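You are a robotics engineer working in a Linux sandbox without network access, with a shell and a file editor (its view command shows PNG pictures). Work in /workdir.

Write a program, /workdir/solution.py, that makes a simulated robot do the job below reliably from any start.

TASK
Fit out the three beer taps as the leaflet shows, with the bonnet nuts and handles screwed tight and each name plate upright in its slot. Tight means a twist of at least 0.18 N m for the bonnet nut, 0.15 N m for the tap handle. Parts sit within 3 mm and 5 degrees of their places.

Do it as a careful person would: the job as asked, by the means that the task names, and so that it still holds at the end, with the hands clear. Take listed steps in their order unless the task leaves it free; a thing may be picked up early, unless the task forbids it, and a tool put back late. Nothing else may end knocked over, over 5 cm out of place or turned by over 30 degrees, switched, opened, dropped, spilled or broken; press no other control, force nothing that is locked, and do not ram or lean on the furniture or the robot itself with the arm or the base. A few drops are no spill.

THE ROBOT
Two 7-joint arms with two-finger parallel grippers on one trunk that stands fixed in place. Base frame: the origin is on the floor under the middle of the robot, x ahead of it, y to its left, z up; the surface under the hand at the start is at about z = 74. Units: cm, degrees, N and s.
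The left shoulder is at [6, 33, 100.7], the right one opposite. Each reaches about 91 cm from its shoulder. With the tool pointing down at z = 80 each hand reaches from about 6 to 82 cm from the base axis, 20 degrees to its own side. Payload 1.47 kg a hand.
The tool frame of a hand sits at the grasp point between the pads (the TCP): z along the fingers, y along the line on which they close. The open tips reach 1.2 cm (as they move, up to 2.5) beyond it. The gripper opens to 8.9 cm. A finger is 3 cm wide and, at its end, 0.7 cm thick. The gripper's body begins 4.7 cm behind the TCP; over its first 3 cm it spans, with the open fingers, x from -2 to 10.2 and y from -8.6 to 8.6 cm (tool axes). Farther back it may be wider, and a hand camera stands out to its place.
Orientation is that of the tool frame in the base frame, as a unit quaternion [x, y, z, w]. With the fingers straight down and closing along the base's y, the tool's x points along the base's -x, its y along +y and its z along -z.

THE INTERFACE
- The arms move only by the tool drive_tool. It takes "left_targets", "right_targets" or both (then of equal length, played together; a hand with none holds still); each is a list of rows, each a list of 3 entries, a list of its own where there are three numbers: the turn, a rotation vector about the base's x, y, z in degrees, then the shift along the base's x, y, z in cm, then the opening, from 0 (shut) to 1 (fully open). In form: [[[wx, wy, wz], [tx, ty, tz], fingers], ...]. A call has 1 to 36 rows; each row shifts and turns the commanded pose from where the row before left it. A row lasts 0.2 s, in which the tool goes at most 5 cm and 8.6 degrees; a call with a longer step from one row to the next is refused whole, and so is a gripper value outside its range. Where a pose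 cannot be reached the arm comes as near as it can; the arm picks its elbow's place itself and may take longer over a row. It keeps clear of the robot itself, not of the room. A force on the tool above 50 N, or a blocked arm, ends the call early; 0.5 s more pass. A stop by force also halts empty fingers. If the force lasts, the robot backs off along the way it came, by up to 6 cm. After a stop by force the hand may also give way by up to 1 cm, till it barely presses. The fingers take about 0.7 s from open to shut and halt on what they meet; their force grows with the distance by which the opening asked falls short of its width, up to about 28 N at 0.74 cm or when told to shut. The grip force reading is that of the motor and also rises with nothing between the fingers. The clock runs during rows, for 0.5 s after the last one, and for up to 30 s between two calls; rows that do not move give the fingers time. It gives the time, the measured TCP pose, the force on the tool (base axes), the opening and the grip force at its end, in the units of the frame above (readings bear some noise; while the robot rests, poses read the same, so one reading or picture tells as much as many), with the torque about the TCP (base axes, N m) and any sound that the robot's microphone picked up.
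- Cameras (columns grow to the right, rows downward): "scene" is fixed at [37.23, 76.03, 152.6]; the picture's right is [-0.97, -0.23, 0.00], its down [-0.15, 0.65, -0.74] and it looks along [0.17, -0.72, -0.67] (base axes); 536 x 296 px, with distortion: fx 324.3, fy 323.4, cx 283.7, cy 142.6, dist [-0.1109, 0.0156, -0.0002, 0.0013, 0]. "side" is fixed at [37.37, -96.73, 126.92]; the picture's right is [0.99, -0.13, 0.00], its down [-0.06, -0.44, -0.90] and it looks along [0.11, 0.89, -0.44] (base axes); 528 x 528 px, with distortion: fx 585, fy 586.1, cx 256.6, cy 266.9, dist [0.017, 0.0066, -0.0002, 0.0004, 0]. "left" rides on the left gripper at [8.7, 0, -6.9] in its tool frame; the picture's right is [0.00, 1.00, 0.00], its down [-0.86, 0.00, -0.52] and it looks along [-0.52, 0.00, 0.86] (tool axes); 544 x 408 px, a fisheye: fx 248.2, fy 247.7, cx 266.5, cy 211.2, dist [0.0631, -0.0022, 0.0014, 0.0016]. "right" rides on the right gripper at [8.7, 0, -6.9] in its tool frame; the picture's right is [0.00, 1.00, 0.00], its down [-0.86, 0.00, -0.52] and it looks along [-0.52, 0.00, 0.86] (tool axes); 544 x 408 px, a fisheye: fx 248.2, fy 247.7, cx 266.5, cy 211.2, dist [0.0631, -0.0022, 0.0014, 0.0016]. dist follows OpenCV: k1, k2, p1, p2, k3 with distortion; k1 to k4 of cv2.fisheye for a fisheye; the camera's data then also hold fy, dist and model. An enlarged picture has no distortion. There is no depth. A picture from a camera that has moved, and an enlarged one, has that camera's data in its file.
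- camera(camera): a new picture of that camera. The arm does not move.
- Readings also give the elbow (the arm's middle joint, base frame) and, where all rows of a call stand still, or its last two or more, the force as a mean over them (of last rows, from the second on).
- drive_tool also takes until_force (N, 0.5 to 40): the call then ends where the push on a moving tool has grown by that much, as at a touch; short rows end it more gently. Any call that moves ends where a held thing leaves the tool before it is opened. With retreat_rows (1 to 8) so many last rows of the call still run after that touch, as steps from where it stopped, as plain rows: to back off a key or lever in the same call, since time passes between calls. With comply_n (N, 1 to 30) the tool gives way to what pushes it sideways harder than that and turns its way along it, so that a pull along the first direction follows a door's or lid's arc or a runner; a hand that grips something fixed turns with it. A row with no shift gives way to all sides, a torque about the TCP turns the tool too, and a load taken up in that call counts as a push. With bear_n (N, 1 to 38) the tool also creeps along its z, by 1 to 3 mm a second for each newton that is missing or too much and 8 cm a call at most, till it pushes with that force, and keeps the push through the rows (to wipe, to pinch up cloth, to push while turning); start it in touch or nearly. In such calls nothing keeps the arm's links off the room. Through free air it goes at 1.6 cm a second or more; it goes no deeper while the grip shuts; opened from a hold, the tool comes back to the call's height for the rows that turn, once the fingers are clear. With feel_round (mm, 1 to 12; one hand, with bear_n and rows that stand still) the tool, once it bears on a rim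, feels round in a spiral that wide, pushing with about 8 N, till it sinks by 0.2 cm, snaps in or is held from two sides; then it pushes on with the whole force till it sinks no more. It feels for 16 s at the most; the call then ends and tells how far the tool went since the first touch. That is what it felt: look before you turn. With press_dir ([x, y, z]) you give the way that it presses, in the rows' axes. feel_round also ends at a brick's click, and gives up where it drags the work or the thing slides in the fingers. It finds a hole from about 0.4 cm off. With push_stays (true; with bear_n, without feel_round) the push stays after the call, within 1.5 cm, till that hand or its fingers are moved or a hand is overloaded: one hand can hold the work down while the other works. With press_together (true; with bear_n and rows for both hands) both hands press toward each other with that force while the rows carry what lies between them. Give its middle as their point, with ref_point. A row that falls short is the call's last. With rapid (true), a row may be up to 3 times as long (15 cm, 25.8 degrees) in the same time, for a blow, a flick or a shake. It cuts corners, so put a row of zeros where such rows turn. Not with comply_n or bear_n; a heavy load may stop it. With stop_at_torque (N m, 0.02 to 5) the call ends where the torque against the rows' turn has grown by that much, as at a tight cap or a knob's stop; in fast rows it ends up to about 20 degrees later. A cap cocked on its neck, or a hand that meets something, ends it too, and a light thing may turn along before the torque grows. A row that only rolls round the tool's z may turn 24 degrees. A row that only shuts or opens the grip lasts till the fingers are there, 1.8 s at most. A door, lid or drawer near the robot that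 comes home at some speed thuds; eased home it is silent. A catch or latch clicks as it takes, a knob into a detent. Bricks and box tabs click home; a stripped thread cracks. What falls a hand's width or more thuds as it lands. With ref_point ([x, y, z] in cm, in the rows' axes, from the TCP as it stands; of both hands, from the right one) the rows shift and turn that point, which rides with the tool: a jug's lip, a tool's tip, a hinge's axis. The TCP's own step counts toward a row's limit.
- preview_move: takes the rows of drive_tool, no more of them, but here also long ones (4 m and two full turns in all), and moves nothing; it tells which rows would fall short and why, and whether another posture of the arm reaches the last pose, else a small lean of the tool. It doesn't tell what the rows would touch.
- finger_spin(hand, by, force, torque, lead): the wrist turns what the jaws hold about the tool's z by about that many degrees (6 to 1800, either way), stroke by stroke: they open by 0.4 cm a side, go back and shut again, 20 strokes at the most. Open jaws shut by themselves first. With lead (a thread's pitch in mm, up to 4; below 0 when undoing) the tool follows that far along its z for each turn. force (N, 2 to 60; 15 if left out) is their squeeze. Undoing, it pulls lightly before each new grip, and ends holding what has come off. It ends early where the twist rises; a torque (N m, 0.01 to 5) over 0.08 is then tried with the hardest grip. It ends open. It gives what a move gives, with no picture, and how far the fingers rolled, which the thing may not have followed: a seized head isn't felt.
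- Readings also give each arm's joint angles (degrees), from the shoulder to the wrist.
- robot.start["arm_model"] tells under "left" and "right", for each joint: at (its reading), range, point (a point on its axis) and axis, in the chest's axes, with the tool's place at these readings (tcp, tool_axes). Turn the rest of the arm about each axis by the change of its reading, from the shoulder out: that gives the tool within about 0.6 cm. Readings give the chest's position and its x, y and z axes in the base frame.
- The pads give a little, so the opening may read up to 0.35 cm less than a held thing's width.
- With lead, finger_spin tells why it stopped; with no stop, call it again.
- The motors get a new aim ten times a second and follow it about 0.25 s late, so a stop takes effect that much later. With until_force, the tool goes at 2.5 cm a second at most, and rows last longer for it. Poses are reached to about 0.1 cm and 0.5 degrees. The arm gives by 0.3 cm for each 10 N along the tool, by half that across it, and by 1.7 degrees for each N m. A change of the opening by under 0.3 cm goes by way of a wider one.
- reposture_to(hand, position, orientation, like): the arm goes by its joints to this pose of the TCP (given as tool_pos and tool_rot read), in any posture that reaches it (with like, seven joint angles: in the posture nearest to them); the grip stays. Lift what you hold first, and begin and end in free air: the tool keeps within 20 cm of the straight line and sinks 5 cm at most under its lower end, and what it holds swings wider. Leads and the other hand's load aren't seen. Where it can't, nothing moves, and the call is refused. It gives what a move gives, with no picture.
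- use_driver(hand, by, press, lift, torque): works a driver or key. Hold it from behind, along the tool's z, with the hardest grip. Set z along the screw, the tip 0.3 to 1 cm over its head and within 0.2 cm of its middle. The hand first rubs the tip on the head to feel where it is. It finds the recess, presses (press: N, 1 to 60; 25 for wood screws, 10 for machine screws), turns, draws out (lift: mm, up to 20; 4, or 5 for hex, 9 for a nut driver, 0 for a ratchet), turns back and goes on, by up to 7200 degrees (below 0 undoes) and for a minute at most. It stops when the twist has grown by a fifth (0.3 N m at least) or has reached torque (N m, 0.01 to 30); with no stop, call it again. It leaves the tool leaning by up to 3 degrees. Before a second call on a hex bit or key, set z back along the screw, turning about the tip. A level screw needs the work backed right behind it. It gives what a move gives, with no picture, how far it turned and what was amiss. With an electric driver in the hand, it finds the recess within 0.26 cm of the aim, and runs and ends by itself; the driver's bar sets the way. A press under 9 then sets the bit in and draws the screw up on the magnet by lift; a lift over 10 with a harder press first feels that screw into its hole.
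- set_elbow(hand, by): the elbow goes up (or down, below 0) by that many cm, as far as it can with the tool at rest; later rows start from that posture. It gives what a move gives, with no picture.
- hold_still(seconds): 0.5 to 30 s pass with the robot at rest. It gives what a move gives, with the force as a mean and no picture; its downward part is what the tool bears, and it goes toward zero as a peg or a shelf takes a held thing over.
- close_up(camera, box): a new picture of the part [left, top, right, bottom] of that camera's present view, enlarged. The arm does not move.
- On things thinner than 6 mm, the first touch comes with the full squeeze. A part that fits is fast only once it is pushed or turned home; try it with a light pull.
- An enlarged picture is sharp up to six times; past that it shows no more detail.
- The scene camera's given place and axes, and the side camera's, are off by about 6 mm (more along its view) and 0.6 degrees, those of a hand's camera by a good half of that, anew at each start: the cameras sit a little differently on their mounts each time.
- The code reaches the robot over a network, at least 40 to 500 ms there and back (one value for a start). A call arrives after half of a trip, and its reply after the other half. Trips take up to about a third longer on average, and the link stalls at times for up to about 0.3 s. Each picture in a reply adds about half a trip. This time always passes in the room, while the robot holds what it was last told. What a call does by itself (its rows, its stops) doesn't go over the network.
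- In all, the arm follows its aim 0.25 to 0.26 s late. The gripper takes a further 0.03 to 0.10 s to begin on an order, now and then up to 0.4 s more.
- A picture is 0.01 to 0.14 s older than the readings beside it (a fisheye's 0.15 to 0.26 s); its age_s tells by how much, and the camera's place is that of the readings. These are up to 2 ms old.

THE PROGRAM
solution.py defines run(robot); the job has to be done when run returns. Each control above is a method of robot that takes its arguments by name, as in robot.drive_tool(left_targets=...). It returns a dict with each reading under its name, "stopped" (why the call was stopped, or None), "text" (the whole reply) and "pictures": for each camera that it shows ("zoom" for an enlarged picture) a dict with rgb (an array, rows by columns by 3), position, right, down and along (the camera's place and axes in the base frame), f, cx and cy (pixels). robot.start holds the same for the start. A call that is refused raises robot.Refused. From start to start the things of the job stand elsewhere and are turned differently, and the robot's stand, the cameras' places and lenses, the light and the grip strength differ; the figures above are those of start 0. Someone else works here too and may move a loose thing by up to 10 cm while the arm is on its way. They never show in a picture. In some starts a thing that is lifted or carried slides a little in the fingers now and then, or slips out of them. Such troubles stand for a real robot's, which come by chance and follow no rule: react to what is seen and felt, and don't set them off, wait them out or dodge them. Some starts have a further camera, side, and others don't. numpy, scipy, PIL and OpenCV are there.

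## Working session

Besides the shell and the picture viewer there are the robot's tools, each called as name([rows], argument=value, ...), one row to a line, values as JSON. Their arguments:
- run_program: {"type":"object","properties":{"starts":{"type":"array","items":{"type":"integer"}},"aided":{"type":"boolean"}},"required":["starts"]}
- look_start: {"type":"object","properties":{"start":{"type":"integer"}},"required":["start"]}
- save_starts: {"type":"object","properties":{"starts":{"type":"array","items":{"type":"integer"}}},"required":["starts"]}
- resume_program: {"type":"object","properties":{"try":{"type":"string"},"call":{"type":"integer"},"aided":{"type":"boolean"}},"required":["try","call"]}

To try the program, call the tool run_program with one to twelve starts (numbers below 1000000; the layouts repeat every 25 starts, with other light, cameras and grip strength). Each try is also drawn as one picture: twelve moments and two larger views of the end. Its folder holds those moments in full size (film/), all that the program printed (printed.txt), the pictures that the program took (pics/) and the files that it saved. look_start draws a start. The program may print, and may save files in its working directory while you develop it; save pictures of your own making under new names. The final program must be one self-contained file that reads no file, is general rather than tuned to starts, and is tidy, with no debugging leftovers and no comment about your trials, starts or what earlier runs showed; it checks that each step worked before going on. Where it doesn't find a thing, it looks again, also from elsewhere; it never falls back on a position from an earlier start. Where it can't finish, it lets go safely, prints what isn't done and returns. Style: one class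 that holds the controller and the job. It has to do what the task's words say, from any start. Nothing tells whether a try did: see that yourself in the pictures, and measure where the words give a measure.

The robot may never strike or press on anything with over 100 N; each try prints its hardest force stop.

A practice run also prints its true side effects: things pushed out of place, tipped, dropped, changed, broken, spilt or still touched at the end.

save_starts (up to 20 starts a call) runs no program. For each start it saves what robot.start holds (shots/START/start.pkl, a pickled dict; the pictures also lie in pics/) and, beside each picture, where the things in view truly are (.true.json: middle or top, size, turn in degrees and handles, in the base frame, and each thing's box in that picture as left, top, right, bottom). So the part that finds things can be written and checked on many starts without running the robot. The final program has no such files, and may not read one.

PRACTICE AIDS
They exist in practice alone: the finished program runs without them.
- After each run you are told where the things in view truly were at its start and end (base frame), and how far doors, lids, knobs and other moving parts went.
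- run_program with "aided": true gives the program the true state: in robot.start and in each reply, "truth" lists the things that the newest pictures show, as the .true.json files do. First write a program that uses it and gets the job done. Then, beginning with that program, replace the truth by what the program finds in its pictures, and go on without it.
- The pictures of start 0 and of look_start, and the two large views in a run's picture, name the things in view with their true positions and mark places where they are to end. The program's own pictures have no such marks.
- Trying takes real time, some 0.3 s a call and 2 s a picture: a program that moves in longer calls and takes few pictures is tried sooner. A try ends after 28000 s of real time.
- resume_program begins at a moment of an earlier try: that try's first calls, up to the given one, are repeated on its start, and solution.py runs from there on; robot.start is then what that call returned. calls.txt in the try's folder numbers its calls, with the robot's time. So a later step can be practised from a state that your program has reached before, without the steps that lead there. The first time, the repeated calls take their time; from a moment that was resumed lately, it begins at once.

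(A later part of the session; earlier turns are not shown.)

```bash
cd /workdir && sed -n 1,420p job.py
```

```text
"""Fit out three beer taps: rail, name plates, ball washers, bonnet nuts, collars and handles.

Lengths are in cm, angles in degrees, and poses are 4 x 4 matrices in the base frame.
"""
import contextlib
import itertools
import math
from collections import namedtuple
from types import SimpleNamespace

import cv2
import numpy as np
from scipy.ndimage import gaussian_filter1d
from scipy.spatial.transform import Rotation

HANDS = ("left", "right")
SIDE = {"left": 1, "right": -1}
X, Y, Z = IDENTITY = np.eye(3)
FULL_OPENING = 8.88
MOUNT = np.array([8.68, 0.0, -7.0])
LENS_AXES = np.array([[0.0, 1.0, 0.0], [-0.856, 0.0, -0.517], [-0.517, 0.0, 0.856]])
# The wrist lies behind the TCP and beside the tool's axis, needs so much room, and gets so far from the shoulder.
WRIST_BACK, WRIST_ASIDE, WRIST_ROOM, REACH = 24.7, 7.6, 7.0, 64.2

TABLE = 74.0
WORKSPACE = ((20, -65), (95, 80))
FAR = 999.0

# The block's frame has its origin on the table under its middle; the taps point along -x.
BLOCK = np.array([2.68, 16.9, 5.0])
DOWEL = np.array([0.0, 15.2, 11.2])
LEVER = np.array([-7.9, 0.0, 13.0])
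CHANNEL = -6.5
TABLE_EDGE = -31.0
TAPS = {"red": 10.0, "green": 0.0, "blue": -10.0}
PEG_BOARD = np.array([6.0, 8.0, 0.45])
PEG = np.array([3.7, 5.3, 3.0])
RACK = np.array([6.5, 9.0, 0.3])

RINGS = ("washer", "nut", "collar")
ORDER = ("rail", "plate", *RINGS, "handle")

# Half sizes of the flat parts, and radius and height along the profile of the turned ones.
BOXES = {"rail": np.array([2.7, 17.4, 0.8]), "plate": np.array([0.25, 3.0, 3.0])}
PROFILES = {
    "washer": np.array([(0.55, 0.4), (0.55, 0), (0.84, 0), (0.84, 0.77), (0.55, 0.77), (0.55, 0.4)]),
    "collar": np.array([(0.55, 0.5), (0.55, 0), (0.93, 0), (0.93, 1.08), (0.55, 1.08), (0.55, 0.5)]),
    "nut": np.array([(1.14, 1.0), (1.14, 0), (1.34, 0), (1.34, 1.6), (1.1, 2.0), (0.56, 2.0), (0.56, 1.0)]),
    "handle": np.array([(0.5, 0), (0.94, 0), (0.94, 1.6), (1.04, 2.4), (0.93, 3.3), (1.06, 5.0), (1.26, 6.8), (1.4, 7.8),
                        (1.39, 8.6), (1.18, 9.2), (0.8, 9.5), (0, 9.5)])}
PLATE_CORNER = 1.8
# The turns in which a part can rest: upright, lying, and those that only lead to upright by way of lying.
RESTS = {"rail": [0 * Z], "plate": [0 * Z, Y * 90, X * 90, X * 180], "washer": [0 * Z, Y * 90], "collar": [0 * Z, Y * 90],
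         "nut": [0 * Z, Y * 90, Y * 180], "handle": [0 * Z, Y * 86.5]}

# For each kind of part: its width between the pads, the height on it at which they hold and the least that they may
# reach, the radius of a close look, the point to watch while it is held, the share of its edges that a picture has to
# bear out, where its foot is put, and the push for that.
Kind = namedtuple("Kind", "width hold floor view watch sure seat push")
KINDS = {
    "rail": Kind(5.4, 0.8, 0.15, 12.0, Z * 1.6, 0.65, np.array([0, 0, 10.0]), 12),
    "plate": Kind(6.0, 3.8, 2.3, 5.0, Z * 2.5, 0.55, np.array([0, 0, 10.0]), 8),
    "washer": Kind(1.7, 0.45, 0.12, 2.5, Z * 0.4, 0.55, np.array([LEVER[0], 0, 8.8]), 8),
    "nut": Kind(2.7, 0.9, 0.3, 3.0, Z * 1.0, 0.6, np.array([LEVER[0], 0, 8.65]), 8),
    "collar": Kind(1.87, 0.6, 0.2, 2.5, Z * 0.5, 0.55, np.array([LEVER[0], 0, 9.95]), 8),
    "handle": Kind(2.8, 8.1, 5.0, 6.0, Z * 4.5, 0.68, np.array([LEVER[0], 0, 11.7]), 4)}

# For each thread: the TCP's height over the foot while turning, the pitch, the turns to the seat, and the twist asked.
Thread = namedtuple("Thread", "grip pitch turns tight")
THREADS = {"nut": Thread(2.9, 0.108, 6.1, 0.18), "handle": Thread(8.5, 0.155, 4.1, 0.15)}

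# A way to get at a part: the hand, the tool's pose at the part, and the tool's shift or the part's poses that follow.
Plan = namedtuple("Plan", "hand pose shift way", defaults=(None, ()))

HOVER = 7.0
SLACK = 1.1
PARKING = np.array([34.0, 52.0, 106.0])

# Camera stations of the left hand (the right one's are mirrored): eye, target and the turn of the hand to prefer.
STATIONS = [((38, 42, 113), (42, 42, 74), 120), ((72, 42, 115), (70, 42, 74), 180),
            ((74, 13, 115), (70, 13, 74), 150), ((38, 11, 113), (44, 11, 74), 70)]
# The same in the block's frame.
BLOCK_STATIONS = [((-24, 6, 26), (-5, 3, 7), 60), ((2, 4, 36), (-2, 5, 10), 180), ((-10, 24, 30), (-3, 8, 10), -90)]
SEARCH_STATIONS = [((-24, 42, 36), (-18, 40, 0)), ((-24, 12, 36), (-16, 12, 0)), ((-6, 6, 36), (-6, 6, 0)),
                   ((8, 12, 38), (8, 12, 0)), ((6, 40, 38), (4, 40, 0))]

# Against the table top: hue, its spread, least and most strength, least and most brightness.
COLOURS = {
    "red": (5, 20, 0.22, 9, -9, 9), "green": (-163, 30, 0.16, 9, -9, 9), "blue": (115, 25, 0.33, 9, -9, 9),
    "orange": (-30, 20, 0.22, 9, -9, 9), "brass": (-72, 24, 0.24, 9, -9, 0), "oak": (-66, 22, 0.09, 0.3, -0.6, 9),
    "walnut": (72, 24, 0.07, 0.25, -0.9, 0.1), "steel": (120, 30, 0.09, 0.35, -0.75, 9),
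    "paper": (120, 30, 0.08, 0.35, -0.4, 9), "black": (115, 55, 0.05, 0.4, -9, -0.6),
    "pale": (0, 999, 0, 0.1, 0.2, 9), "table": (0, 999, 0, 0.06, -9, 9)}


class TapFitter:
    """The controller and the job."""

    class Setback(Exception):
        """A step did not work as planned."""

    def __init__(self, robot):
        self.robot = robot
        self.reading = robot.start
        self.mount_error = {hand: np.zeros(6) for hand in HANDS}
        self.opening = {hand: min(FULL_OPENING, self.reading[hand + "_opening"]) for hand in HANDS}
        self.lens = {hand: robot.start["pictures"][hand] for hand in HANDS}
        chest = self.pose(self.reading["chest position"], np.array(self.reading["chest axes"]).T)
        self.arm = {}
        for hand, model in robot.start["arm_model"].items():
            self.arm[hand] = SimpleNamespace(
                at=np.array(model["at"]), limits=np.array(model["range"]),
                points=self.carry(chest, np.array(model["point"])),
                axes=np.array(model["axis"]) @ chest[:3, :3].T,
                tool=chest @ self.pose(model["tcp"], np.array(model["tool_axes"]).T))
        self.table_colours = {hand: [] for hand in HANDS}
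        self.hand_clouds = {}
        self.random = np.random.default_rng(0)
        self.block = None
        self.load = {hand: None for hand in HANDS}
        self.table = self.box([50, 0, TABLE - 5], [80, 90, 5])
        self.slots = []
        self.fixtures = {}
        kinds = [(kind, colour) for kind in ("plate", "handle") for colour in TAPS] + [("rail", "oak")]
        kinds += [("washer", "orange"), ("nut", "steel"), ("collar", "black")] * 3
        self.parts = [SimpleNamespace(kind=kind, colour=colour, pose=None, inspected=False, not_at=[], failed=[],
                                      fitted=False, given_up=False, turned=0.0, near=None)
                      for kind, colour in kinds]

    # ------------------------------------------------------------------ geometry

    @staticmethod
    def turn(vector):
        """The matrix of a rotation vector."""
        angle = math.hypot(*vector) + 1e-12
        x, y, z = (float(value) / angle for value in vector)
        cross = np.array([[0, -z, y], [z, 0, -x], [-y, x, 0]])
        return IDENTITY + math.sin(math.radians(angle)) * cross + (1 - math.cos(math.radians(angle))) * cross @ cross

    @staticmethod
    def turn_of(matrix):
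        """The rotation vector of a matrix."""
        return np.degrees(cv2.Rodrigues(np.ascontiguousarray(matrix[:3, :3]))[0].ravel())

    @staticmethod
    def pose(position=(0, 0, 0), axes=np.eye(3)):
        matrix = np.eye(4)
        matrix[:3, :3], matrix[:3, 3] = axes, position
        return matrix

    @staticmethod
    def carry(pose, points):
        return np.asarray(points, float) @ pose[:3, :3].T + pose[:3, 3]

    @staticmethod
    def unit(vectors):
        return vectors / np.maximum(np.linalg.norm(vectors, axis=-1, keepdims=True), 1e-9)

    def shifted(self, pose, by):
        return self.pose(pose[:3, 3] + by, pose[:3, :3])

    def spun(self, pose, toward):
        """The pose turned about its own z till its x comes nearest to a direction."""
        x, y, _ = toward @ pose[:3, :3]
        return pose @ self.pose(axes=self.turn(Z * np.degrees(np.arctan2(y, x))))

    def downward(self, yaw, pitch=0.0, roll=0.0):
        """Tool axes with the fingers down; a positive pitch lowers the camera's side."""
        return self.turn(Z * yaw) @ self.turn(X * roll) @ self.turn(Y * (180 - pitch))

    def swing(self, start, end):
        """The least rotation vector that takes one direction to another."""
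        axis = np.cross(start, end)
        return self.unit(axis) * np.degrees(np.arctan2(np.linalg.norm(axis), start @ end))

    # ------------------------------------------------------------------ the arms

    def forward(self, hand, angles):
        """The tool's pose, and each joint's point and axis, at these joint angles."""
        arm = self.arm[hand]
        axes, points = np.empty((7, 3)), np.empty((7, 3))
        rotation, offset = np.eye(3), np.zeros(3)
        for i, change in enumerate(angles - arm.at):
            axes[i], points[i] = rotation @ arm.axes[i], rotation @ arm.points[i] + offset
            step = self.turn(axes[i] * change)
            rotation, offset = step @ rotation, step @ (offset - points[i]) + points[i]
        return self.pose(offset, rotation) @ arm.tool, points, axes

    def solve(self, hand, pose, angles, rounds=6, elbow_pull=0.0, reach=REACH):
        """Joint angles near the given ones for a pose, or None where the arm does not get there."""
        angles = np.array(angles, float)
        for _ in range(rounds):
            tool, points, axes = self.forward(hand, angles)
            error = np.r_[(pose[:3, 3] - tool[:3, 3]) / 20, np.radians(self.turn_of(pose @ np.linalg.inv(tool)))]
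            if np.abs(error).max() < 0.004:
                return angles if np.linalg.norm(points[5] - points[1]) < reach else None
            jacobian = np.vstack([np.cross(axes, tool[:3, 3] - points).T / 20, axes.T])
            inverse = jacobian.T @ np.linalg.inv(jacobian @ jacobian.T + 0.002 * np.eye(6))
            upright = np.zeros(7)
            upright[2] = -elbow_pull * np.radians(angles[2])
            step = np.degrees(inverse @ (error - jacobian @ upright) + upright)
            angles += step * min(1.0, 25 / np.abs(step).max())
        return None

    def within_limits(self, hand, angles, margin=6.0):
        limits = self.arm[hand].limits
        return angles is not None and bool(np.all((angles > limits[:, 0] + margin) & (angles < limits[:, 1] - margin)))

    def posture(self, hand, pose, margin=10.0):
        """Joint angles for a pose with the elbow up, or None where it is out of reach."""
        arm = self.arm[hand]
        out = pose[:3, 3] - WRIST_BACK * pose[:3, 2] - arm.points[1]
        if not 24 < np.linalg.norm(out) < REACH + WRIST_ASIDE:
            return None
        angles = np.array([np.degrees(np.arctan2(out[1], out[0])) * arm.axes[0, 2], 0, 0, 95, 0, 70, 0])
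        tool, _, axes = self.forward(hand, angles)
        swung = self.turn(self.swing(tool[:3, 2], pose[:3, 2])) @ tool[:3, :3]
        angles[6] = self.turn_of(swung.T @ pose[:3, :3])[2] * np.sign(axes[6] @ tool[:3, 2])
        angles = self.solve(hand, pose, angles, rounds=14, elbow_pull=0.1)
        if angles is not None:
            angles[6] = (angles[6] + 180) % 360 - 180
        return angles if self.within_limits(hand, angles, margin) else None

    def line(self, start, end, extra_twist=0, step=4.5, turn=8.0):
        """Poses along a straight move, one for each row; extra_twist takes the wrist the other way round."""
        swing = self.swing(start[:3, 2], end[:3, 2])
        twist = self.turn_of((self.turn(swing) @ start[:3, :3]).T @ end[:3, :3])[2]
        twist -= 360 * extra_twist * np.sign(twist)
        shift = end[:3, 3] - start[:3, 3]
        rows = int(max(1, np.ceil(np.linalg.norm(shift) / step), np.ceil(np.hypot(np.linalg.norm(swing), twist) / turn)))
        return [self.pose(start[:3, 3] + t * shift, self.turn(t * swing) @ start[:3, :3] @ self.turn(Z * t * twist))
                for t in np.arange(1, rows + 1) / rows]

    def can_follow(self, hand, poses, shapes):
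        """Whether the arm can follow a path from where it stands, with its wrist clear of the shapes."""
        angles = self.joints(hand)
        points = self.forward(hand, angles)[1]
        wrists = [points[5]]
        for pose in poses:
            angles = self.solve(hand, pose, angles, reach=max(REACH, np.linalg.norm(points[5] - points[1]) + 0.1))
            if not self.within_limits(hand, angles, margin=1.0):
                return False
            wrists.append(self.forward(hand, angles)[1][5])
        gaps = self.distances(np.array(wrists), shapes, WRIST_ROOM)
        return gaps.min() > gaps[0] - 0.5

    # ------------------------------------------------------------------ moving

    def tool(self, hand):
        return self.pose(self.reading[hand + "_tool_pos"], Rotation.from_quat(self.reading[hand + "_tool_rot"]).as_matrix())

    def joints(self, hand):
        return np.array(self.reading[hand + "_joint angles"], float)

    def call(self, name, **arguments):
        try:
            reply = getattr(self.robot, name)(**arguments)
        except self.robot.Refused as refusal:
            raise self.Setback("%s was refused: %s" % (name, refusal)) from refusal
        if "left_tool_pos" in reply:
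            self.reading = reply
        return reply

    def follow(self, hand, poses, opening=None, **options):
        """Drive from where the tool stands through the poses, one row each. Returns why the arm stopped, or None."""
        if opening is not None:
            self.opening[hand] = opening
        fingers = float(self.opening[hand] / FULL_OPENING)
        rows = [[self.turn_of(pose[:3, :3] @ last[:3, :3].T).tolist(), (pose[:3, 3] - last[:3, 3]).tolist(), fingers]
                for last, pose in zip([self.tool(hand), *poses], poses)]
        for first in range(0, len(rows), 36):
            stopped = self.call("drive_tool", **{hand + "_targets": rows[first:first + 36]}, **options)["stopped"]
            if stopped:
                return stopped
        return None

    def grip(self, hand, opening):
        self.follow(hand, [self.tool(hand)], opening)

    def creep(self, hand, goal, force=6, step=0.5):
        """A slow straight move that ends at a touch. Returns whether it met something."""
        return bool(self.follow(hand, self.line(self.tool(hand), goal, step=step, turn=3), until_force=force))

    def settle(self, hand, goal, tolerance=0.12):
        """Take out what is left of the way to a pose; the joints stick and slip, so each step stays short of it."""
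        for _ in range(3):
            tool = self.tool(hand)
            shift, turn = goal[:3, 3] - tool[:3, 3], self.turn_of(goal @ np.linalg.inv(tool))
            distance = np.linalg.norm(shift)
            if distance < tolerance and np.linalg.norm(turn) < 0.7:
                return
            if self.creep(hand, self.nudged(tool, shift - self.unit(shift) * min(0.3 * distance, 0.08), turn)):
                return

    def roll(self, hand, degrees, step=23.0, **options):
        """Turn the tool about its own z. Returns how far it went and whether it was stopped."""
        start, rows = self.tool(hand), max(1, int(np.ceil(abs(degrees) / step)))
        poses = [start @ self.pose(axes=self.turn(Z * degrees * (row + 1) / rows)) for row in range(rows)]
        stopped = self.follow(hand, poses, **options)
        went = self.turn_of(np.linalg.inv(start) @ self.tool(hand))[2]
        return (went - degrees / 2 + 180) % 360 - 180 + degrees / 2, bool(stopped)

    # ------------------------------------------------------------------ cameras

    def picture(self, hand, data):
        """A picture with its camera tied to the tool's reading."""
        view = SimpleNamespace(
            hand=hand, rgb=data.get("rgb"), given_axes=np.array([data["right"], data["down"], data["along"]], float),
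            focal=np.array([data["f"], data.get("fy", data["f"])]), centre=np.array([data["cx"], data["cy"]]),
            fisheye=data["dist"] if data.get("model") == "fisheye" else None,
            tool=self.tool(hand), opening=self.reading[hand + "_opening"], contrasts=None)
        self.mounted(view)
        view.depth = self.hand_mask(view) * np.float32(FAR)
        return view

    def mounted(self, view):
        """Set a view's place and axes from the calibration of its camera."""
        error = self.mount_error[view.hand]
        view.eye = self.carry(view.tool, MOUNT + error[:3])
        view.axes = view.given_axes @ self.turn(view.tool[:3, :3] @ error[3:]).T
        return view

    def snapshot(self, hand):
        return self.picture(hand, self.call("camera", camera=hand)["pictures"][hand])

    def close_up(self, hand, point, radius):
        """An enlarged picture of the given radius round a point."""
        right, down, along = LENS_AXES @ self.tool(hand)[:3, :3].T
        view = self.picture(hand, dict(self.lens[hand], right=right, down=down, along=along))
        size = np.array(view.rgb.shape[1::-1])
        half = int(np.clip(view.focal[0] * radius / np.linalg.norm(point - view.eye), 45, size.min() // 2))
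        middle = np.clip(self.project(view, point), half, size - half).astype(int)
        box = [*(middle - half).tolist(), *(middle + half).tolist()]
        return self.picture(hand, self.call("close_up", camera=hand, box=box)["pictures"]["zoom"])

    @staticmethod
    def project(view, points):
        local = (np.asarray(points, float) - view.eye) @ view.axes.T
        if view.fisheye is None:
            scale = 1 / np.maximum(local[..., 2], 1e-3)
        else:
            radius = np.maximum(np.hypot(local[..., 0], local[..., 1]), 1e-9)
            angle = np.minimum(np.arctan2(radius, local[..., 2]), 1.6)
            scale = angle * np.polyval([*view.fisheye[::-1], 1], angle ** 2) / radius
        return local[..., :2] * scale[..., None] * view.focal + view.centre

    def viewpoints(self, eye, target):
        """Tool poses that put the camera at eye, with the target in the part of the picture that no finger hides."""
        sight = self.turn(Y * 10) @ LENS_AXES[2]
        wanted = self.unit(np.asarray(target, float) - eye)
        base = self.turn(self.swing(sight, wanted))
        poses = [self.turn(wanted * roll) @ base for roll in range(0, 360, 20)]
        return [self.pose(eye - axes @ MOUNT, axes) for axes in poses]

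    # ------------------------------------------------------------------ shapes

    def box(self, centre, half, axes=np.eye(3)):
        return SimpleNamespace(pose=self.pose(centre, axes), half=np.array(half, float), round=False)

    def rod(self, start, end, radius):
        start, end = np.array(start, float), np.array(end, float)
        length = np.linalg.norm(end - start)
        along = (end - start) / length
        axes = self.turn(self.swing(Z, along * np.copysign(1, along[2])))
        return SimpleNamespace(pose=self.pose((start + end) / 2, axes), half=np.array([radius, radius, length / 2]),
                               round=True)

    def placed(self, pose, shapes):
        return [SimpleNamespace(pose=pose @ shape.pose, half=shape.half, round=shape.round) for shape in shapes]

    def skin(self, shape, spacing):
        """Points on the surface of a shape."""
        steps = [np.linspace(-1, 1, int(np.ceil(2 * half / spacing)) + 1) for half in shape.half]
        grid = np.stack(np.meshgrid(*steps), -1).reshape(-1, 3)
        grid = grid[np.abs(grid).max(1) > 0.999]
        if shape.round:
            grid[:, :2] = self.unit(grid[:, :2]) * np.abs(grid[:, :2]).max(1, keepdims=True)
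        return self.carry(shape.pose, grid * shape.half)

    @staticmethod
    def tip(opening):
        """How far the fingertips reach beyond the TCP."""
        return np.sqrt(5.5 ** 2 - (opening / 2 - 0.9) ** 2) - 2.95

    def hand_shapes(self, opening):
        """The gripper as boxes in its tool frame; the two pads come first."""
        tip, gap = self.tip(opening), opening / 2
        outer = np.array([gap + 2.6, tip - 6.14])
        base = np.array([3.5, -9.09])
        along = self.unit(outer - base)
        elbow = base + 4.5 * along + 2.0 * np.array([along[1], -along[0]])
        shapes = [self.box([0, side * (gap + 0.35), tip - 2.1], [1.55, 0.35, 2.1]) for side in (1, -1)]
        for side in (1, -1):
            shapes.append(self.box([0, side * (gap + 1.0), tip - 2.5], [0.85, 0.3, 1.6]))
            for start, end, width in ((np.array([gap + 1.15, tip - 4.5]), outer, 1.3), (outer, elbow, 0.65),
                                      (elbow, base, 0.65)):
                middle, span = (start + end) / 2, end - start
                shapes.append(self.box([0, side * middle[0], middle[1]], [width, 0.6, np.linalg.norm(span) / 2 + 0.45],
                                       self.turn(X * -side * np.degrees(np.arctan2(*span)))))
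        return shapes + [
            self.box([0, 0, -6.3], [2.6, 5.2, 1.7]), self.box([0, 0, -9.75], [3.2, 5.1, 1.75]),
            self.box([0, 0, -13.25], [3.75, 4.7, 1.75]), self.box([-4.5, 0, -10.2], [1.4, 2.5, 2.0]),
            self.box([6.05, 0, -10.8], [2.9, 0.55, 0.55], self.turn(Y * -33)),
            self.box([9.3, 0, -8.3], [1.25, 1.25, 1.25], self.turn(Y * -31)),
            self.rod([0, 0, -15], [0, 0, -29], 4.6)]

    def hand_mask(self, view):
        """The pixels of a view that show the scene and not the hand itself."""
        mask = np.ones(view.rgb.shape[:2], np.uint8)
        for shape in self.hand_shapes(view.opening)[:11]:
            pixels = self.project(view, self.carry(view.tool, self.skin(shape, 1.0)))
            cv2.fillConvexPoly(mask, cv2.convexHull(np.clip(pixels, -5000, 5000).astype(np.int32)), 0)
        if view.fisheye is not None:
            columns, rows = np.meshgrid(*map(np.arange, mask.shape[::-1]))
            mask[np.hypot(columns - view.centre[0], rows - view.centre[1]) > 1.12 * view.focal[0]] = 0
        grow = 2 * int(view.focal[0] * 0.035) + 1
        return cv2.erode(mask, np.ones((grow, grow), np.uint8))

    # ------------------------------------------------------------------ maps of the table
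```

```bash
cd /workdir && sed -n 420,850p job.py
```

```text
    @staticmethod
    def grid(low, high, height, cell):
        xs, ys = (np.arange(low[i], high[i], cell) for i in range(2))
        return np.stack([*np.meshgrid(xs, ys, indexing="ij"), np.full((len(xs), len(ys)), height)], -1)

    @staticmethod
    def sample(image, pixels, mode=cv2.INTER_LINEAR):
        return cv2.remap(image, pixels.astype(np.float32), None, mode, borderValue=0)

    def develop(self, view):
        """Give a view its colours against the table top (brightness, redness and blueness, as logarithms) and its contrast."""
        red, green, blue = cv2.split(np.log(cv2.GaussianBlur(view.rgb.astype(np.float32), (0, 0), 0.6) + 8))
        colours = cv2.merge([green, red - green, blue - green])
        pixels = self.project(view, self.grid((40, -45), (80, 45), TABLE, 1.0))
        table = self.sample(colours, pixels)[self.sample(view.depth, pixels) > 0]
        if view.fisheye is not None and view.eye[2] > 105 and len(table) > 800:
            self.table_colours[view.hand].append(np.median(table, axis=0))
        view.colours = colours - np.median(self.table_colours[view.hand][-5:], axis=0)
        view.maps = {"busy": np.clip(cv2.morphologyEx(green, cv2.MORPH_GRADIENT, np.ones((5, 5))) / 0.4 - 0.3, 0, 1)}
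        return view

    def occlude(self, views, shapes, blank=False):
        """Enter shapes into the views' depth pictures, so that what they hide (with blank, all their pixels) is unseen."""
        if not shapes:
            return
        points = np.vstack([self.skin(shape, 0.4 if shape.half.max() < 20 else 0.6) for shape in shapes])
        for view in views:
            ranges = np.linalg.norm(points - view.eye, axis=1)
            pixels = np.round(self.project(view, points)).astype(int)
            inside = ((pixels >= 0) & (pixels < view.depth.shape[::-1])).all(1)
            if inside.any():
                depth = np.full(view.depth.shape, FAR, np.float32)
                np.minimum.at(depth, tuple(pixels[inside].T[::-1]), 0 if blank else ranges[inside])
                size = 2 * int(0.3 * view.focal[0] / np.percentile(ranges[inside], 10) + 0.7) + 1
                view.depth = np.minimum(view.depth, cv2.erode(depth, np.ones((size, size), np.uint8)))

    def seen(self, view, points, pixels):
        """Which of the points, with their pixels, nothing known hides in this view."""
        depth = self.sample(view.depth, pixels.reshape(len(pixels), -1, 2), cv2.INTER_NEAREST).reshape(pixels.shape[:-1])
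        offsets = points - view.eye
        return (np.linalg.norm(offsets, axis=-1) < depth + 1.0) & (offsets @ view.axes[2] > 1.0)

    def overhead(self, views, points, name):
        """How much the points look like the named colour, on average over the views that see them."""
        total, count = 0.06, 0.3
        for view in views:
            if name not in view.maps:
                view.maps[name] = self.likeness(view.colours, name).astype(np.float32)
            pixels = self.project(view, points)
            seen = self.seen(view, points, pixels)
            total, count = total + seen * self.sample(view.maps[name], pixels), count + seen
        return (total / count).astype(np.float32)

    @staticmethod
    def likeness(colours, name):
        """How much each colour is like the named one, from 0 to 1."""
        hue, spread, least, most, darkest, brightest = COLOURS[name]
        light, strength = colours[..., 0], np.hypot(colours[..., 1], colours[..., 2])
        off = np.abs((np.degrees(np.arctan2(colours[..., 2], colours[..., 1])) - hue + 180) % 360 - 180)
        ramps = [(spread - off) / 12, (strength - least) / (0.6 * least + 1e-3), (most - strength) / (0.4 * most),
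                 (light - darkest) / 0.3, (brightest - light) / 0.3]
        return np.prod([np.clip(ramp + 0.5, 0, 1) for ramp in ramps], axis=0)

    def grounded(self, points, part=None):
        """The points moved up or down onto what a part can rest on: the table, a board, the block or the rail."""
        points = np.array(points, float)
        points[..., 2] = TABLE
        supports = self.fixtures.get("boards", []) + self.fixtures.get("taps", [])[:1]
        rail = self.choose_part("rail", None)
        if part is not None and part is not rail and rail.pose is not None:
            supports += self.placed(rail.pose, self.part_shapes("rail"))
        for support in supports:
            over = (np.abs(self.carry(np.linalg.inv(support.pose), points)[..., :2]) < support.half[:2]).all(-1)
            points[over, 2] = support.pose[2, 3] + support.half[2]
        return points

    def spot(self, views, patches, yaws, area, count=1, part=None):
        """The best places and turns for a pattern, each with its score; for a part's, only where there is room for it.

        A patch is a colour, its height, a rectangle (x from, to, y from, to) and a weight."""
        cell = 0.3 if part is not None and part.kind in RINGS else 0.5
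        reach = int(max(np.hypot(np.abs(box[:2]).max(), np.abs(box[2:]).max()) for _, _, box, _ in patches) / cell) + 1
        points = self.grounded(self.grid(*area, TABLE, cell), part)
        maps = {(name, rise): self.overhead(views, points + Z * rise, name) for name, rise in {patch[:2] for patch in patches}}
        offsets = self.grid([-reach] * 2, [reach + 1] * 2, 0, 1) * cell
        scores = []
        for yaw in yaws:
            x, y, _ = np.moveaxis(offsets @ self.turn(Z * yaw), -1, 0)
            kernels = dict.fromkeys(maps, 0)
            for name, rise, box, weight in patches:
                inside = np.prod([np.clip(gap / cell + 0.5, 0, 1) for gap in
                                  (x - box[0], box[1] - x, y - box[2], box[3] - y)], axis=0)
                kernels[name, rise] = kernels[name, rise] + weight * inside / inside.sum()
            scores.append(sum(cv2.filter2D(maps[key], -1, kernels[key], borderType=cv2.BORDER_REPLICATE) for key in maps))
        best, turns, found = np.max(scores, axis=0), np.argmax(scores, axis=0), []
        if part is not None:
            taken = part.not_at + self.obstacles(without=[part], skip=("pegs", "rack" if part.kind == "plate" else ""))
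            best[self.distances(points.reshape(-1, 3) + Z * 0.75, taken).reshape(best.shape) < 0.7] = -1
        for _ in range(count):
            at = np.unravel_index(best.argmax(), best.shape)
            found.append((float(best[at]), self.pose(points[at], self.turn(Z * yaws[turns[at]]))))
            best[np.linalg.norm(points - points[at], axis=-1) < 1.9] = -1
        return found

    @staticmethod
    def framed(name, rise, half_x, half_y, gap, rim, weight=1.0):
        """Patches for a rectangle of a colour that is not found round it."""
        x, y = half_x + gap, half_y + gap
        sides = [(x, x + rim, -y, y), (-x - rim, -x, -y, y), (-x, x, y, y + rim), (-x, x, -y - rim, -y)]
        return [(name, rise, (-half_x, half_x, -half_y, half_y), weight)] + [(name, rise, box, -weight / 4) for box in sides]

    def tap_shapes(self):
        """The block with its taps, in its own frame."""
        shapes = [self.box([0, 0, BLOCK[2]], BLOCK)]
        for side in (1, -1):
            shapes += [self.box([0, side * 18.1, 0.12], [1.2, 1.3, 0.12]), self.rod([0, side * 18.2, 0], [0, side * 18.2, 0.7], 0.6),
                       self.rod([0, side * DOWEL[1], 10], DOWEL * [1, side, 1], 0.4)]
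        for y in TAPS.values():
            shapes += [self.rod([-2.7, y, 6.2], [x, y, 6.2], radius) for x, radius in ((-3.0, 2.4), (-5, 1.65), (-11.2, 1.25))]
            shapes += [self.rod([-9.4, y, 5.2], [-11, y, 1.6], 0.6), self.rod([LEVER[0], y, 6.2], [LEVER[0], y, 8.75], 1.0),
                       self.rod([LEVER[0], y, 8], LEVER + Y * y, 0.5)]
        return shapes

    def find_block(self, views):
        patches = self.framed("walnut", 10, 2.4, 16.5, 0.4, 1.5) + [
            ("table", 0, (-22, -13, -17, 17), 0.3), ("table", 0, (4, 7, -15, 15), 0.3)]
        patches += [("steel", 6.5, (-11, -3.5, y - 1, y + 1), 0.3) for y in TAPS.values()]
        score, pose = self.spot(views, patches, np.arange(-20, 21, 2), WORKSPACE)[0]
        return pose if score > 1.0 else None

    def find_furniture(self, views):
        """The leaflet and the two pale boards, as obstacles."""
        patches = [("paper", 0, (0.3, 3, -21, 21), 1), ("paper", 0, (-3, -0.3, -21, 21), -0.5),
                   ("paper", 0, (-2, 1.5, 22, 25), -0.25), ("paper", 0, (-2, 1.5, -25, -22), -0.25)]
        score, pose = self.spot(views, patches, np.arange(-30, 51, 2.5), ((45, -45), (110, 85)))[0]
        self.fixtures["leaflet"] = []
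        if score > 0.3:
            lean = self.turn(Y * 28.5)
            self.fixtures["leaflet"] = self.placed(pose, [self.box(lean @ [0.4, 0, 15], [0.6, 21.8, 15.3], lean),
                                                          self.box([12, 0, 0.2], [12.5, 23.2, 0.2])])
        self.occlude(views, self.fixtures["leaflet"])
        boards = []
        for side, half in ((1, PEG_BOARD), (-1, RACK)):
            middle = self.carry(self.block, [0, side * 36, 0])[:2]
            patches = self.framed("pale", 0.9, half[0], half[1], 0.2, 1.2)
            score, pose = self.spot(views, patches, [self.turn_of(self.block)[2]], (middle - 18, middle + 18))[0]
            if score > 0.15:
                boards.append(self.placed(pose, [self.box(Z * half[2], half)])[0])
                if side > 0:
                    self.fixtures["pegs"] = self.placed(pose, [self.rod(PEG * i * [1, 1, 0], PEG * [i, i, 1], 0.9) for i in (-1, 0, 1)])
        self.fixtures["boards"] = boards

    def part_shapes(self, kind):
        """A part in its own frame, whose origin is the middle of its foot."""
        if kind in BOXES:
            return [self.box(Z * BOXES[kind][2], BOXES[kind])]
        if kind == "handle":
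            return [self.rod(Z * 0, Z * 4.5, 1.05), self.rod(Z * 4.5, Z * 9.5, 1.4)]
        radius, height = np.max(PROFILES[kind], axis=0)
        return [self.rod(Z * 0, Z * height, radius)]

    def part_cloud(self, kind, pose):
        return np.vstack([self.skin(shape, 0.6) for shape in self.placed(pose, self.part_shapes(kind))])

    def patterns(self, part):
        """For each way in which a part may rest: its patches, the turns to try and its pose in the pattern."""
        if part.kind == "rail":
            return [(self.framed("oak", 1.6, 2.4, 17.1, 0.5, 1.0), np.arange(-90, 90, 3), np.eye(4))]
        if part.kind == "plate":
            flat = self.framed(part.colour, 0.5, 2.6, 2.6, 0.7, 1.0, 1.0 if part.near is None else 1.6)
            upright = [(part.colour, rise, (-0.25, 0.25, -2.8, 2.8), 0.4) for rise in (1.2, 2, 4.7)]
            upright += [(part.colour, rise, (-0.25, 0.25, side - 0.5, side + 0.5), -0.2) for rise in (2, 4.7) for side in (-4, 4)]
            return [(upright, np.arange(-15, 16, 5) if part.near is None else np.arange(-90, 90, 6), np.eye(4)),
                    (flat, np.arange(0, 90, 6), self.pose([-3, 0, 0.25], self.turn(Y * 90)))]
        if part.kind == "handle":
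            standing = [(part.colour, rise, (-0.6, 0.6, -0.6, 0.6), 0.25) for rise in (3, 5.5, 8.5)]
            lying = [(part.colour, 1.3, (3, 9, -0.6, 0.6), 0.7), ("brass", 1.0, (0.2, 1.6, -0.5, 0.5), 0.3)]
            return [(standing + [("brass", 0.9, (-0.5, 0.5, -0.5, 0.5), 0.25)], [0], np.eye(4)),
                    (lying, np.arange(0, 360, 6), self.pose(Z * 0.95, self.turn(Y * 86.5)))]
        radius, height = np.max(PROFILES[part.kind], axis=0)
        looks = {"steel": 0.5, "busy": 0.6} if part.kind == "nut" and part.near is not None else {part.colour: 1.0}
        patches = [patch for name, weight in looks.items()
                   for patch in self.framed(name, 0.7 * height, 0.7 * radius, 0.7 * radius, 0.5 * radius + 0.3, 0.6, weight)]
        return [(patches, [0], np.eye(4))]

    def candidates(self, views, part, area, count=1):
        """Likely poses of a part on the table, each with its score, the best first."""
        found = [(score, pose @ rest) for patches, yaws, rest in self.patterns(part)
                 for score, pose in self.spot(views, patches, yaws, area, count, part)]
        return sorted(found, key=lambda pair: -pair[0])[:count]

    def find_parts(self, views):
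        """Look for all the parts in the pictures of the survey."""
        for kind, colour in dict.fromkeys((part.kind, part.colour) for part in self.parts):
            alike = [part for part in self.parts if (part.kind, part.colour) == (kind, colour)]
            for part, (score, pose) in zip(alike, self.candidates(views, alike[0], self.table_area(), len(alike))):
                part.score = score
                if score > 0.3:
                    part.pose = pose
                    if kind == "plate" and self.stance(part) == 0:
                        self.fixtures.setdefault("rack", []).extend(self.placed(pose, [self.box(Z * 0.7, [0.8, 3.6, 0.7])]))
                    self.occlude(views, self.placed(pose, self.part_shapes(kind)), blank=True)

    # ------------------------------------------------------------------ measuring by edges

    @staticmethod
    def strokes(starts, ends, spacing):
        """Points and tangents along straight edges, as rows of six."""
        rows = [np.zeros((0, 6))]
        for start, end in zip(starts, ends):
            count = int(np.ceil(np.linalg.norm(end - start) / spacing))
            steps = (np.arange(count)[:, None] + 0.5) / count
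            rows.append(np.c_[start + steps * (end - start), np.tile(end - start, (count, 1))])
        return np.vstack(rows)

    def prism_edges(self, corners, height, eye, spacing):
        """The edges of an upright prism, its corners listed anticlockwise, that face the eye."""
        low = np.c_[corners, np.zeros(len(corners))]
        high, onward = low + Z * height, np.roll(low, -1, axis=0) - low
        facing = np.sum(np.cross(onward, Z) * (eye - low), axis=1) > 0
        top, bottom, upright = facing | (eye[2] > height), facing | (eye[2] < 0), facing != np.roll(facing, 1)
        return self.strokes([*high[top], *low[bottom], *low[upright]],
                            [*(high + onward)[top], *(low + onward)[bottom], *high[upright]], spacing)

    def lathe_edges(self, profile, eye, spacing):
        """The outline and the sharp rims of a turned shape; its profile lists radius and height from below."""
        profile = np.array(profile, float)
        runs = self.unit(np.diff(profile, axis=0))
        distance, bearing = np.hypot(eye[0], eye[1]), np.arctan2(eye[1], eye[0])
        limits = (runs[:, 1] * profile[:-1, 0] + runs[:, 0] * (eye[2] - profile[:-1, 1])) / max(distance, 1e-6)
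        rows = []
        for i in range(1, len(runs)):
            angles = np.linspace(-np.pi, np.pi, int(np.ceil(2 * np.pi * profile[i, 0] / spacing)), endpoint=False)
            below, above = ((runs[k, 1] * np.cos(angles) > limits[k]) & (runs[k, 1] >= 0) for k in (i - 1, i))
            angles = angles[(below != above) | (above & (runs[i - 1] @ runs[i] < 0.8))] + bearing
            out = np.c_[np.cos(angles), np.sin(angles), 0 * angles]
            rows.append(np.c_[out * profile[i, 0] + Z * profile[i, 1], np.cross(Z, out)])
        for i in np.flatnonzero((runs[:, 1] > 0) & (np.abs(limits) < runs[:, 1])):
            for angle in bearing + np.array([1, -1]) * np.arccos(limits[i] / runs[i, 1]):
                ends = profile[i:i + 2] @ [[np.cos(angle), np.sin(angle), 0], Z]
                rows.append(self.strokes(ends[:1], ends[1:], spacing))
        return np.vstack(rows)

    @staticmethod
    def rectangle(half_x, half_y):
        return np.array([[1, -1], [1, 1], [-1, 1], [-1, -1]]) * [half_x, half_y]

    def block_edges(self, eye):
        rows = [self.prism_edges(self.rectangle(*BLOCK[:2]), 2 * BLOCK[2], eye, 0.7)]
        pins = [(DOWEL * [1, side, 1], [(0.39, -1.2), (0.39, -0.2), (0.22, 0), (0, 0)]) for side in (1, -1)]
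        pins += [(LEVER + Y * y, [(0.49, -3.5), (0.49, -0.1), (0.39, 0), (0, 0)]) for y in TAPS.values()]
        for top, profile in pins:
            rows.append(self.lathe_edges(profile, eye - top, 0.2) + np.r_[top, 0, 0, 0])
        rows = np.vstack(rows)
        return rows[rows[:, 2] > 0.5]

    def visible_edges(self, view, pose, edges):
        """The edge points of a thing that a view shows: in its own frame, in the picture, and their normals there."""
        rows = edges(self.carry(np.linalg.inv(pose), view.eye))
        points = self.carry(pose, rows[:, :3])
        pixels = self.project(view, points)
        tangents = self.unit(self.project(view, points + 0.01 * self.unit(rows[:, 3:]) @ pose[:3, :3].T) - pixels)
        shown = self.seen(view, points, pixels) & ((pixels > 4) & (pixels < np.array(view.depth.shape[::-1]) - 5)).all(1)
        return rows[shown, :3], pixels[shown], tangents[shown, ::-1] * [-1, 1]

    @staticmethod
    def contrasts(view):
        """A view's brightness and colour on scales on which an edge of either counts alike."""
        if view.contrasts is None:
            red, green, blue = cv2.split(np.log(view.rgb.astype(np.float32) + 15))
            view.contrasts = cv2.merge([green, 1.5 * (red - green), 1.5 * (blue - green)])
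        return view.contrasts

    def match(self, view, pose, edges, reach):
        """For each edge point, the picture's edge within reach (cm) across it, and a weight."""
        points, pixels, normals = self.visible_edges(view, pose, edges)
        scale = view.focal[0] / np.linalg.norm(self.carry(pose, points) - view.eye, axis=1)
        if len(points) == 0:
            return SimpleNamespace(points=points, pixels=pixels, normals=normals, weights=scale, scale=scale)
        reach = max(2.0, reach * np.median(scale))
        steps = np.arange(-reach - 4, reach + 4.1, 0.5)
        across = pixels[:, None] + steps[:, None] * normals[:, None]
        image = self.contrasts(view)
        profile = sum(self.sample(image, across + aside * normals[:, None, ::-1] * [-1, 1]) for aside in (-1.5, 0, 1.5)) / 3
        slope = np.linalg.norm(gaussian_filter1d(profile, 2.0, axis=1, order=1), axis=2) * 2
        peaks = (slope >= np.roll(slope, 1, axis=1)) & (slope > np.roll(slope, -1, axis=1)) & (np.abs(steps) <= reach)
        rating = peaks * np.sqrt(slope) * np.exp(-0.5 * (steps / reach) ** 2)
        at, every = np.clip(rating.argmax(1), 1, len(steps) - 2), np.arange(len(points))
        before, peak, after = (slope[every, at + k] for k in (-1, 0, 1))
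        offsets = steps[at] + 0.25 * (before - after) / np.minimum(before - 2 * peak + after, -1e-6)
        weights = peaks[every, at] * np.clip(peak / 0.025 - 0.4, 0, 1)
        return SimpleNamespace(points=points, pixels=pixels + (offsets * peaks[every, at])[:, None] * normals,
                               normals=normals, weights=weights, scale=scale)

    def fit(self, views, edges, place, spread, reaches, matches=None):
        """Adjust values, of the given spread about zero, till the edges of the thing at place(values) lie on those seen.

        Returns its pose and the share of its edges that the pictures bear out, along or across the thing, whichever is less."""
        values, spread = np.zeros(len(spread)), np.array(spread, float)

        def misses(trial):
            pose = place(trial)
            return np.concatenate([np.sum((self.project(view, self.carry(pose, m.points)) - m.pixels) * m.normals, axis=1)
                                   / m.scale for view, m in zip(views, matches)])

        for stage, reach in enumerate(reaches):
            if stage or matches is None:
                matches = [self.match(view, place(values), edges, reach) for view in views]
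            strengths = np.concatenate([m.weights for m in matches])
            miss = misses(values)
            slopes = np.array([misses(values + step) - miss for step in np.diag(spread * 0.01)]).T * 100
            change = np.zeros(len(values))
            for tolerance in reach / np.array([1.5, 3, 5, 5]):
                weights = strengths / (1 + ((miss + slopes @ change) / tolerance) ** 2) / 0.04 ** 2
                change = -np.linalg.solve((slopes.T * weights) @ slopes + np.eye(len(values)),
                                          (slopes.T * weights) @ miss + values / spread)
            values = values + change * spread
        borne_out = strengths * (np.abs(misses(values)) < 0.045 + 1.3 / np.concatenate([m.scale for m in matches]))
        normals = np.vstack([m.normals for m in matches])
        along = np.abs(normals @ np.linalg.eigh(normals.T @ normals)[1][:, 1]) > 0.7
        return place(values), min(borne_out[group].sum() / max(group.sum(), 10) for group in (along, ~along))

    def search(self, views, edges, poses, step):
        """Of the poses, which lie a step apart, the one at which the edges of a thing lie best on those seen, and how well."""
        poses, total = np.array(poses), np.zeros(len(poses))
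        for view in views:
            points, _, normals = self.visible_edges(view, poses[len(poses) // 2], edges)
            if len(points) == 0:
                continue
            blur = max(1.0, 0.4 * step * view.focal[0] / np.linalg.norm(poses[0, :3, 3] - view.eye))
            image = cv2.GaussianBlur(self.contrasts(view), (0, 0), blur)
            pixels = self.project(view, points @ poses[:, :3, :3].transpose(0, 2, 1) + poses[:, None, :3, 3])
            steps = self.sample(image, pixels + blur * normals) - self.sample(image, pixels - blur * normals)
            total += np.sqrt(np.minimum(np.linalg.norm(steps, axis=2), 0.3) / len(points)).sum(1)
        return poses[np.argmax(total)], total.max()

    def nudged(self, pose, shift, turn=(0, 0, 0)):
        return self.pose(pose[:3, 3] + shift, self.turn(turn) @ pose[:3, :3])

    def around(self, pose, reach, step, yaws=(0,)):
        """Poses on a level grid round a pose."""
        steps = np.linspace(-reach, reach, 2 * int(reach / step) + 1)
        turned = [self.nudged(pose, 0, Z * yaw) for yaw in yaws]
        return [self.shifted(one, [x, y, 0]) for one in turned for x in steps for y in steps]

    def calibrate(self, views, rough):
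        """Find the block's pose together with how each camera sits on its hand."""
        def place(values):
            self.mount_error = dict(zip(HANDS, values[3:].reshape(2, 6)))
            for view in views:
                self.mounted(view)
            return self.nudged(rough, [*values[:2], 0], Z * values[2])

        matches = []
        for view in views:
            near, _ = self.search([view], self.block_edges, self.around(rough, 1.8, 0.2, np.arange(-5, 5.1)), 0.2)
            near, _ = self.fit([view], self.block_edges, lambda values: self.nudged(near, values[:3], values[3:]),
                               [0.3] * 3 + [0.5] * 3, (0.3, 0.2, 0.12))
            matches.append(self.match(view, near, self.block_edges, 0.1))
        return self.fit(views, self.block_edges, place, [1, 1, 2] + ([0.2] * 3 + [0.25] * 3) * 2,
                        (2.0, 0.2, 0.12, 0.08), matches)

    # ------------------------------------------------------------------ routes

    def obstacles(self, without=(), skip=()):
        shapes = [shape for name, group in self.fixtures.items() if name not in skip for shape in group]
        for part in self.parts:
            if part.pose is not None and not any(part is other for other in [*without, *self.load.values()]):
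                shapes += self.placed(part.pose, self.part_shapes(part.kind))
        return shapes

    @staticmethod
    def distances(points, shapes, far=3.0):
        """How far each point is from the nearest shape, up to far; below zero inside one."""
        nearest = np.full(len(points), far)
        if not shapes:
            return nearest
        spans = np.array([np.abs(shape.pose[:3, :3]) @ shape.half + far for shape in shapes])
        middles = np.array([shape.pose[:3, 3] for shape in shapes])
        low = np.flatnonzero(points[:, 2] < (middles + spans)[:, 2].max())
        if len(low) == 0:
            return nearest
        x, y, z = np.ascontiguousarray(points[low].T)
        bounds = np.array([[x.min(), y.min(), z.min()], [x.max(), y.max(), z.max()]])
        for i in np.flatnonzero(((middles + spans > bounds[0]) & (middles - spans < bounds[1])).all(1)):
            shape, middle, span = shapes[i], middles[i], spans[i]
            near = low[(np.abs(y - middle[1]) < span[1]) & (np.abs(x - middle[0]) < span[0]) & (z < middle[2] + span[2])]
            local = np.abs((points[near] - middle) @ shape.pose[:3, :3])
            if shape.round:
                local[:, 0], local[:, 1] = np.hypot(local[:, 0], local[:, 1]), -far
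            local -= shape.half
            gap = np.linalg.norm(np.maximum(local, 0), axis=1) + np.minimum(local.max(1), 0)
            nearest[near] = np.minimum(nearest[near], gap)
        return nearest

    def hand_cloud(self, opening):
        key = round(float(opening), 1)
        if key not in self.hand_clouds:
            shapes = self.hand_shapes(key)
            spacings = [0.6] * 2 + [0.8] * 8 + [1.2] * 6 + [2.5]
            self.hand_clouds[key] = np.vstack([self.skin(*pair) for pair in zip(shapes, spacings)])
        return self.hand_clouds[key]

    def moving_cloud(self, hand):
        """Points on the hand and on what it holds, in the tool frame."""
        part = self.load[hand]
        if part is None:
            return self.hand_cloud(self.opening[hand])
        return np.vstack([self.hand_cloud(self.reading[hand + "_opening"]), self.part_cloud(part.kind, part.in_hand)])

    def clearances(self, cloud, poses, shapes, far=3.0):
        """The least gap between the cloud and the shapes at each pose."""
        poses = np.array(poses)
        points = cloud @ poses[:, :3, :3].transpose(0, 2, 1) + poses[:, None, :3, 3]
        return self.distances(points.reshape(-1, 3), shapes, far).reshape(len(poses), -1).min(1)

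    def within_reach(self, hand, pose, spare=0.6):
        """The pose, drawn level toward the shoulder as far as the arm's length makes that needful."""
        along = pose[:3, 2]
        out = pose[:3, 3] - WRIST_BACK * along - self.arm[hand].points[1]
        out -= WRIST_ASIDE * self.unit(out - (out @ along) * along)
        excess = np.linalg.norm(out[:2]) - np.sqrt(max(0.0, (REACH - spare) ** 2 - out[2] ** 2))
        return self.shifted(pose, -max(0.0, excess) * self.unit(out * [1, 1, 0]))

    def routes(self, hand, start, goal):
        """Lists of corners between two poses: straight, over the top, and then by way of random points."""
        yield [goal]
        ends = np.array([start[:3, 3], goal[:3, 3]])
        for height in np.arange(ends[:, 2].max(), 116, 3.0):
            yield [self.within_reach(hand, self.shifted(end, Z * (height - end[2, 3]))) for end in (start, goal)] + [goal]
```

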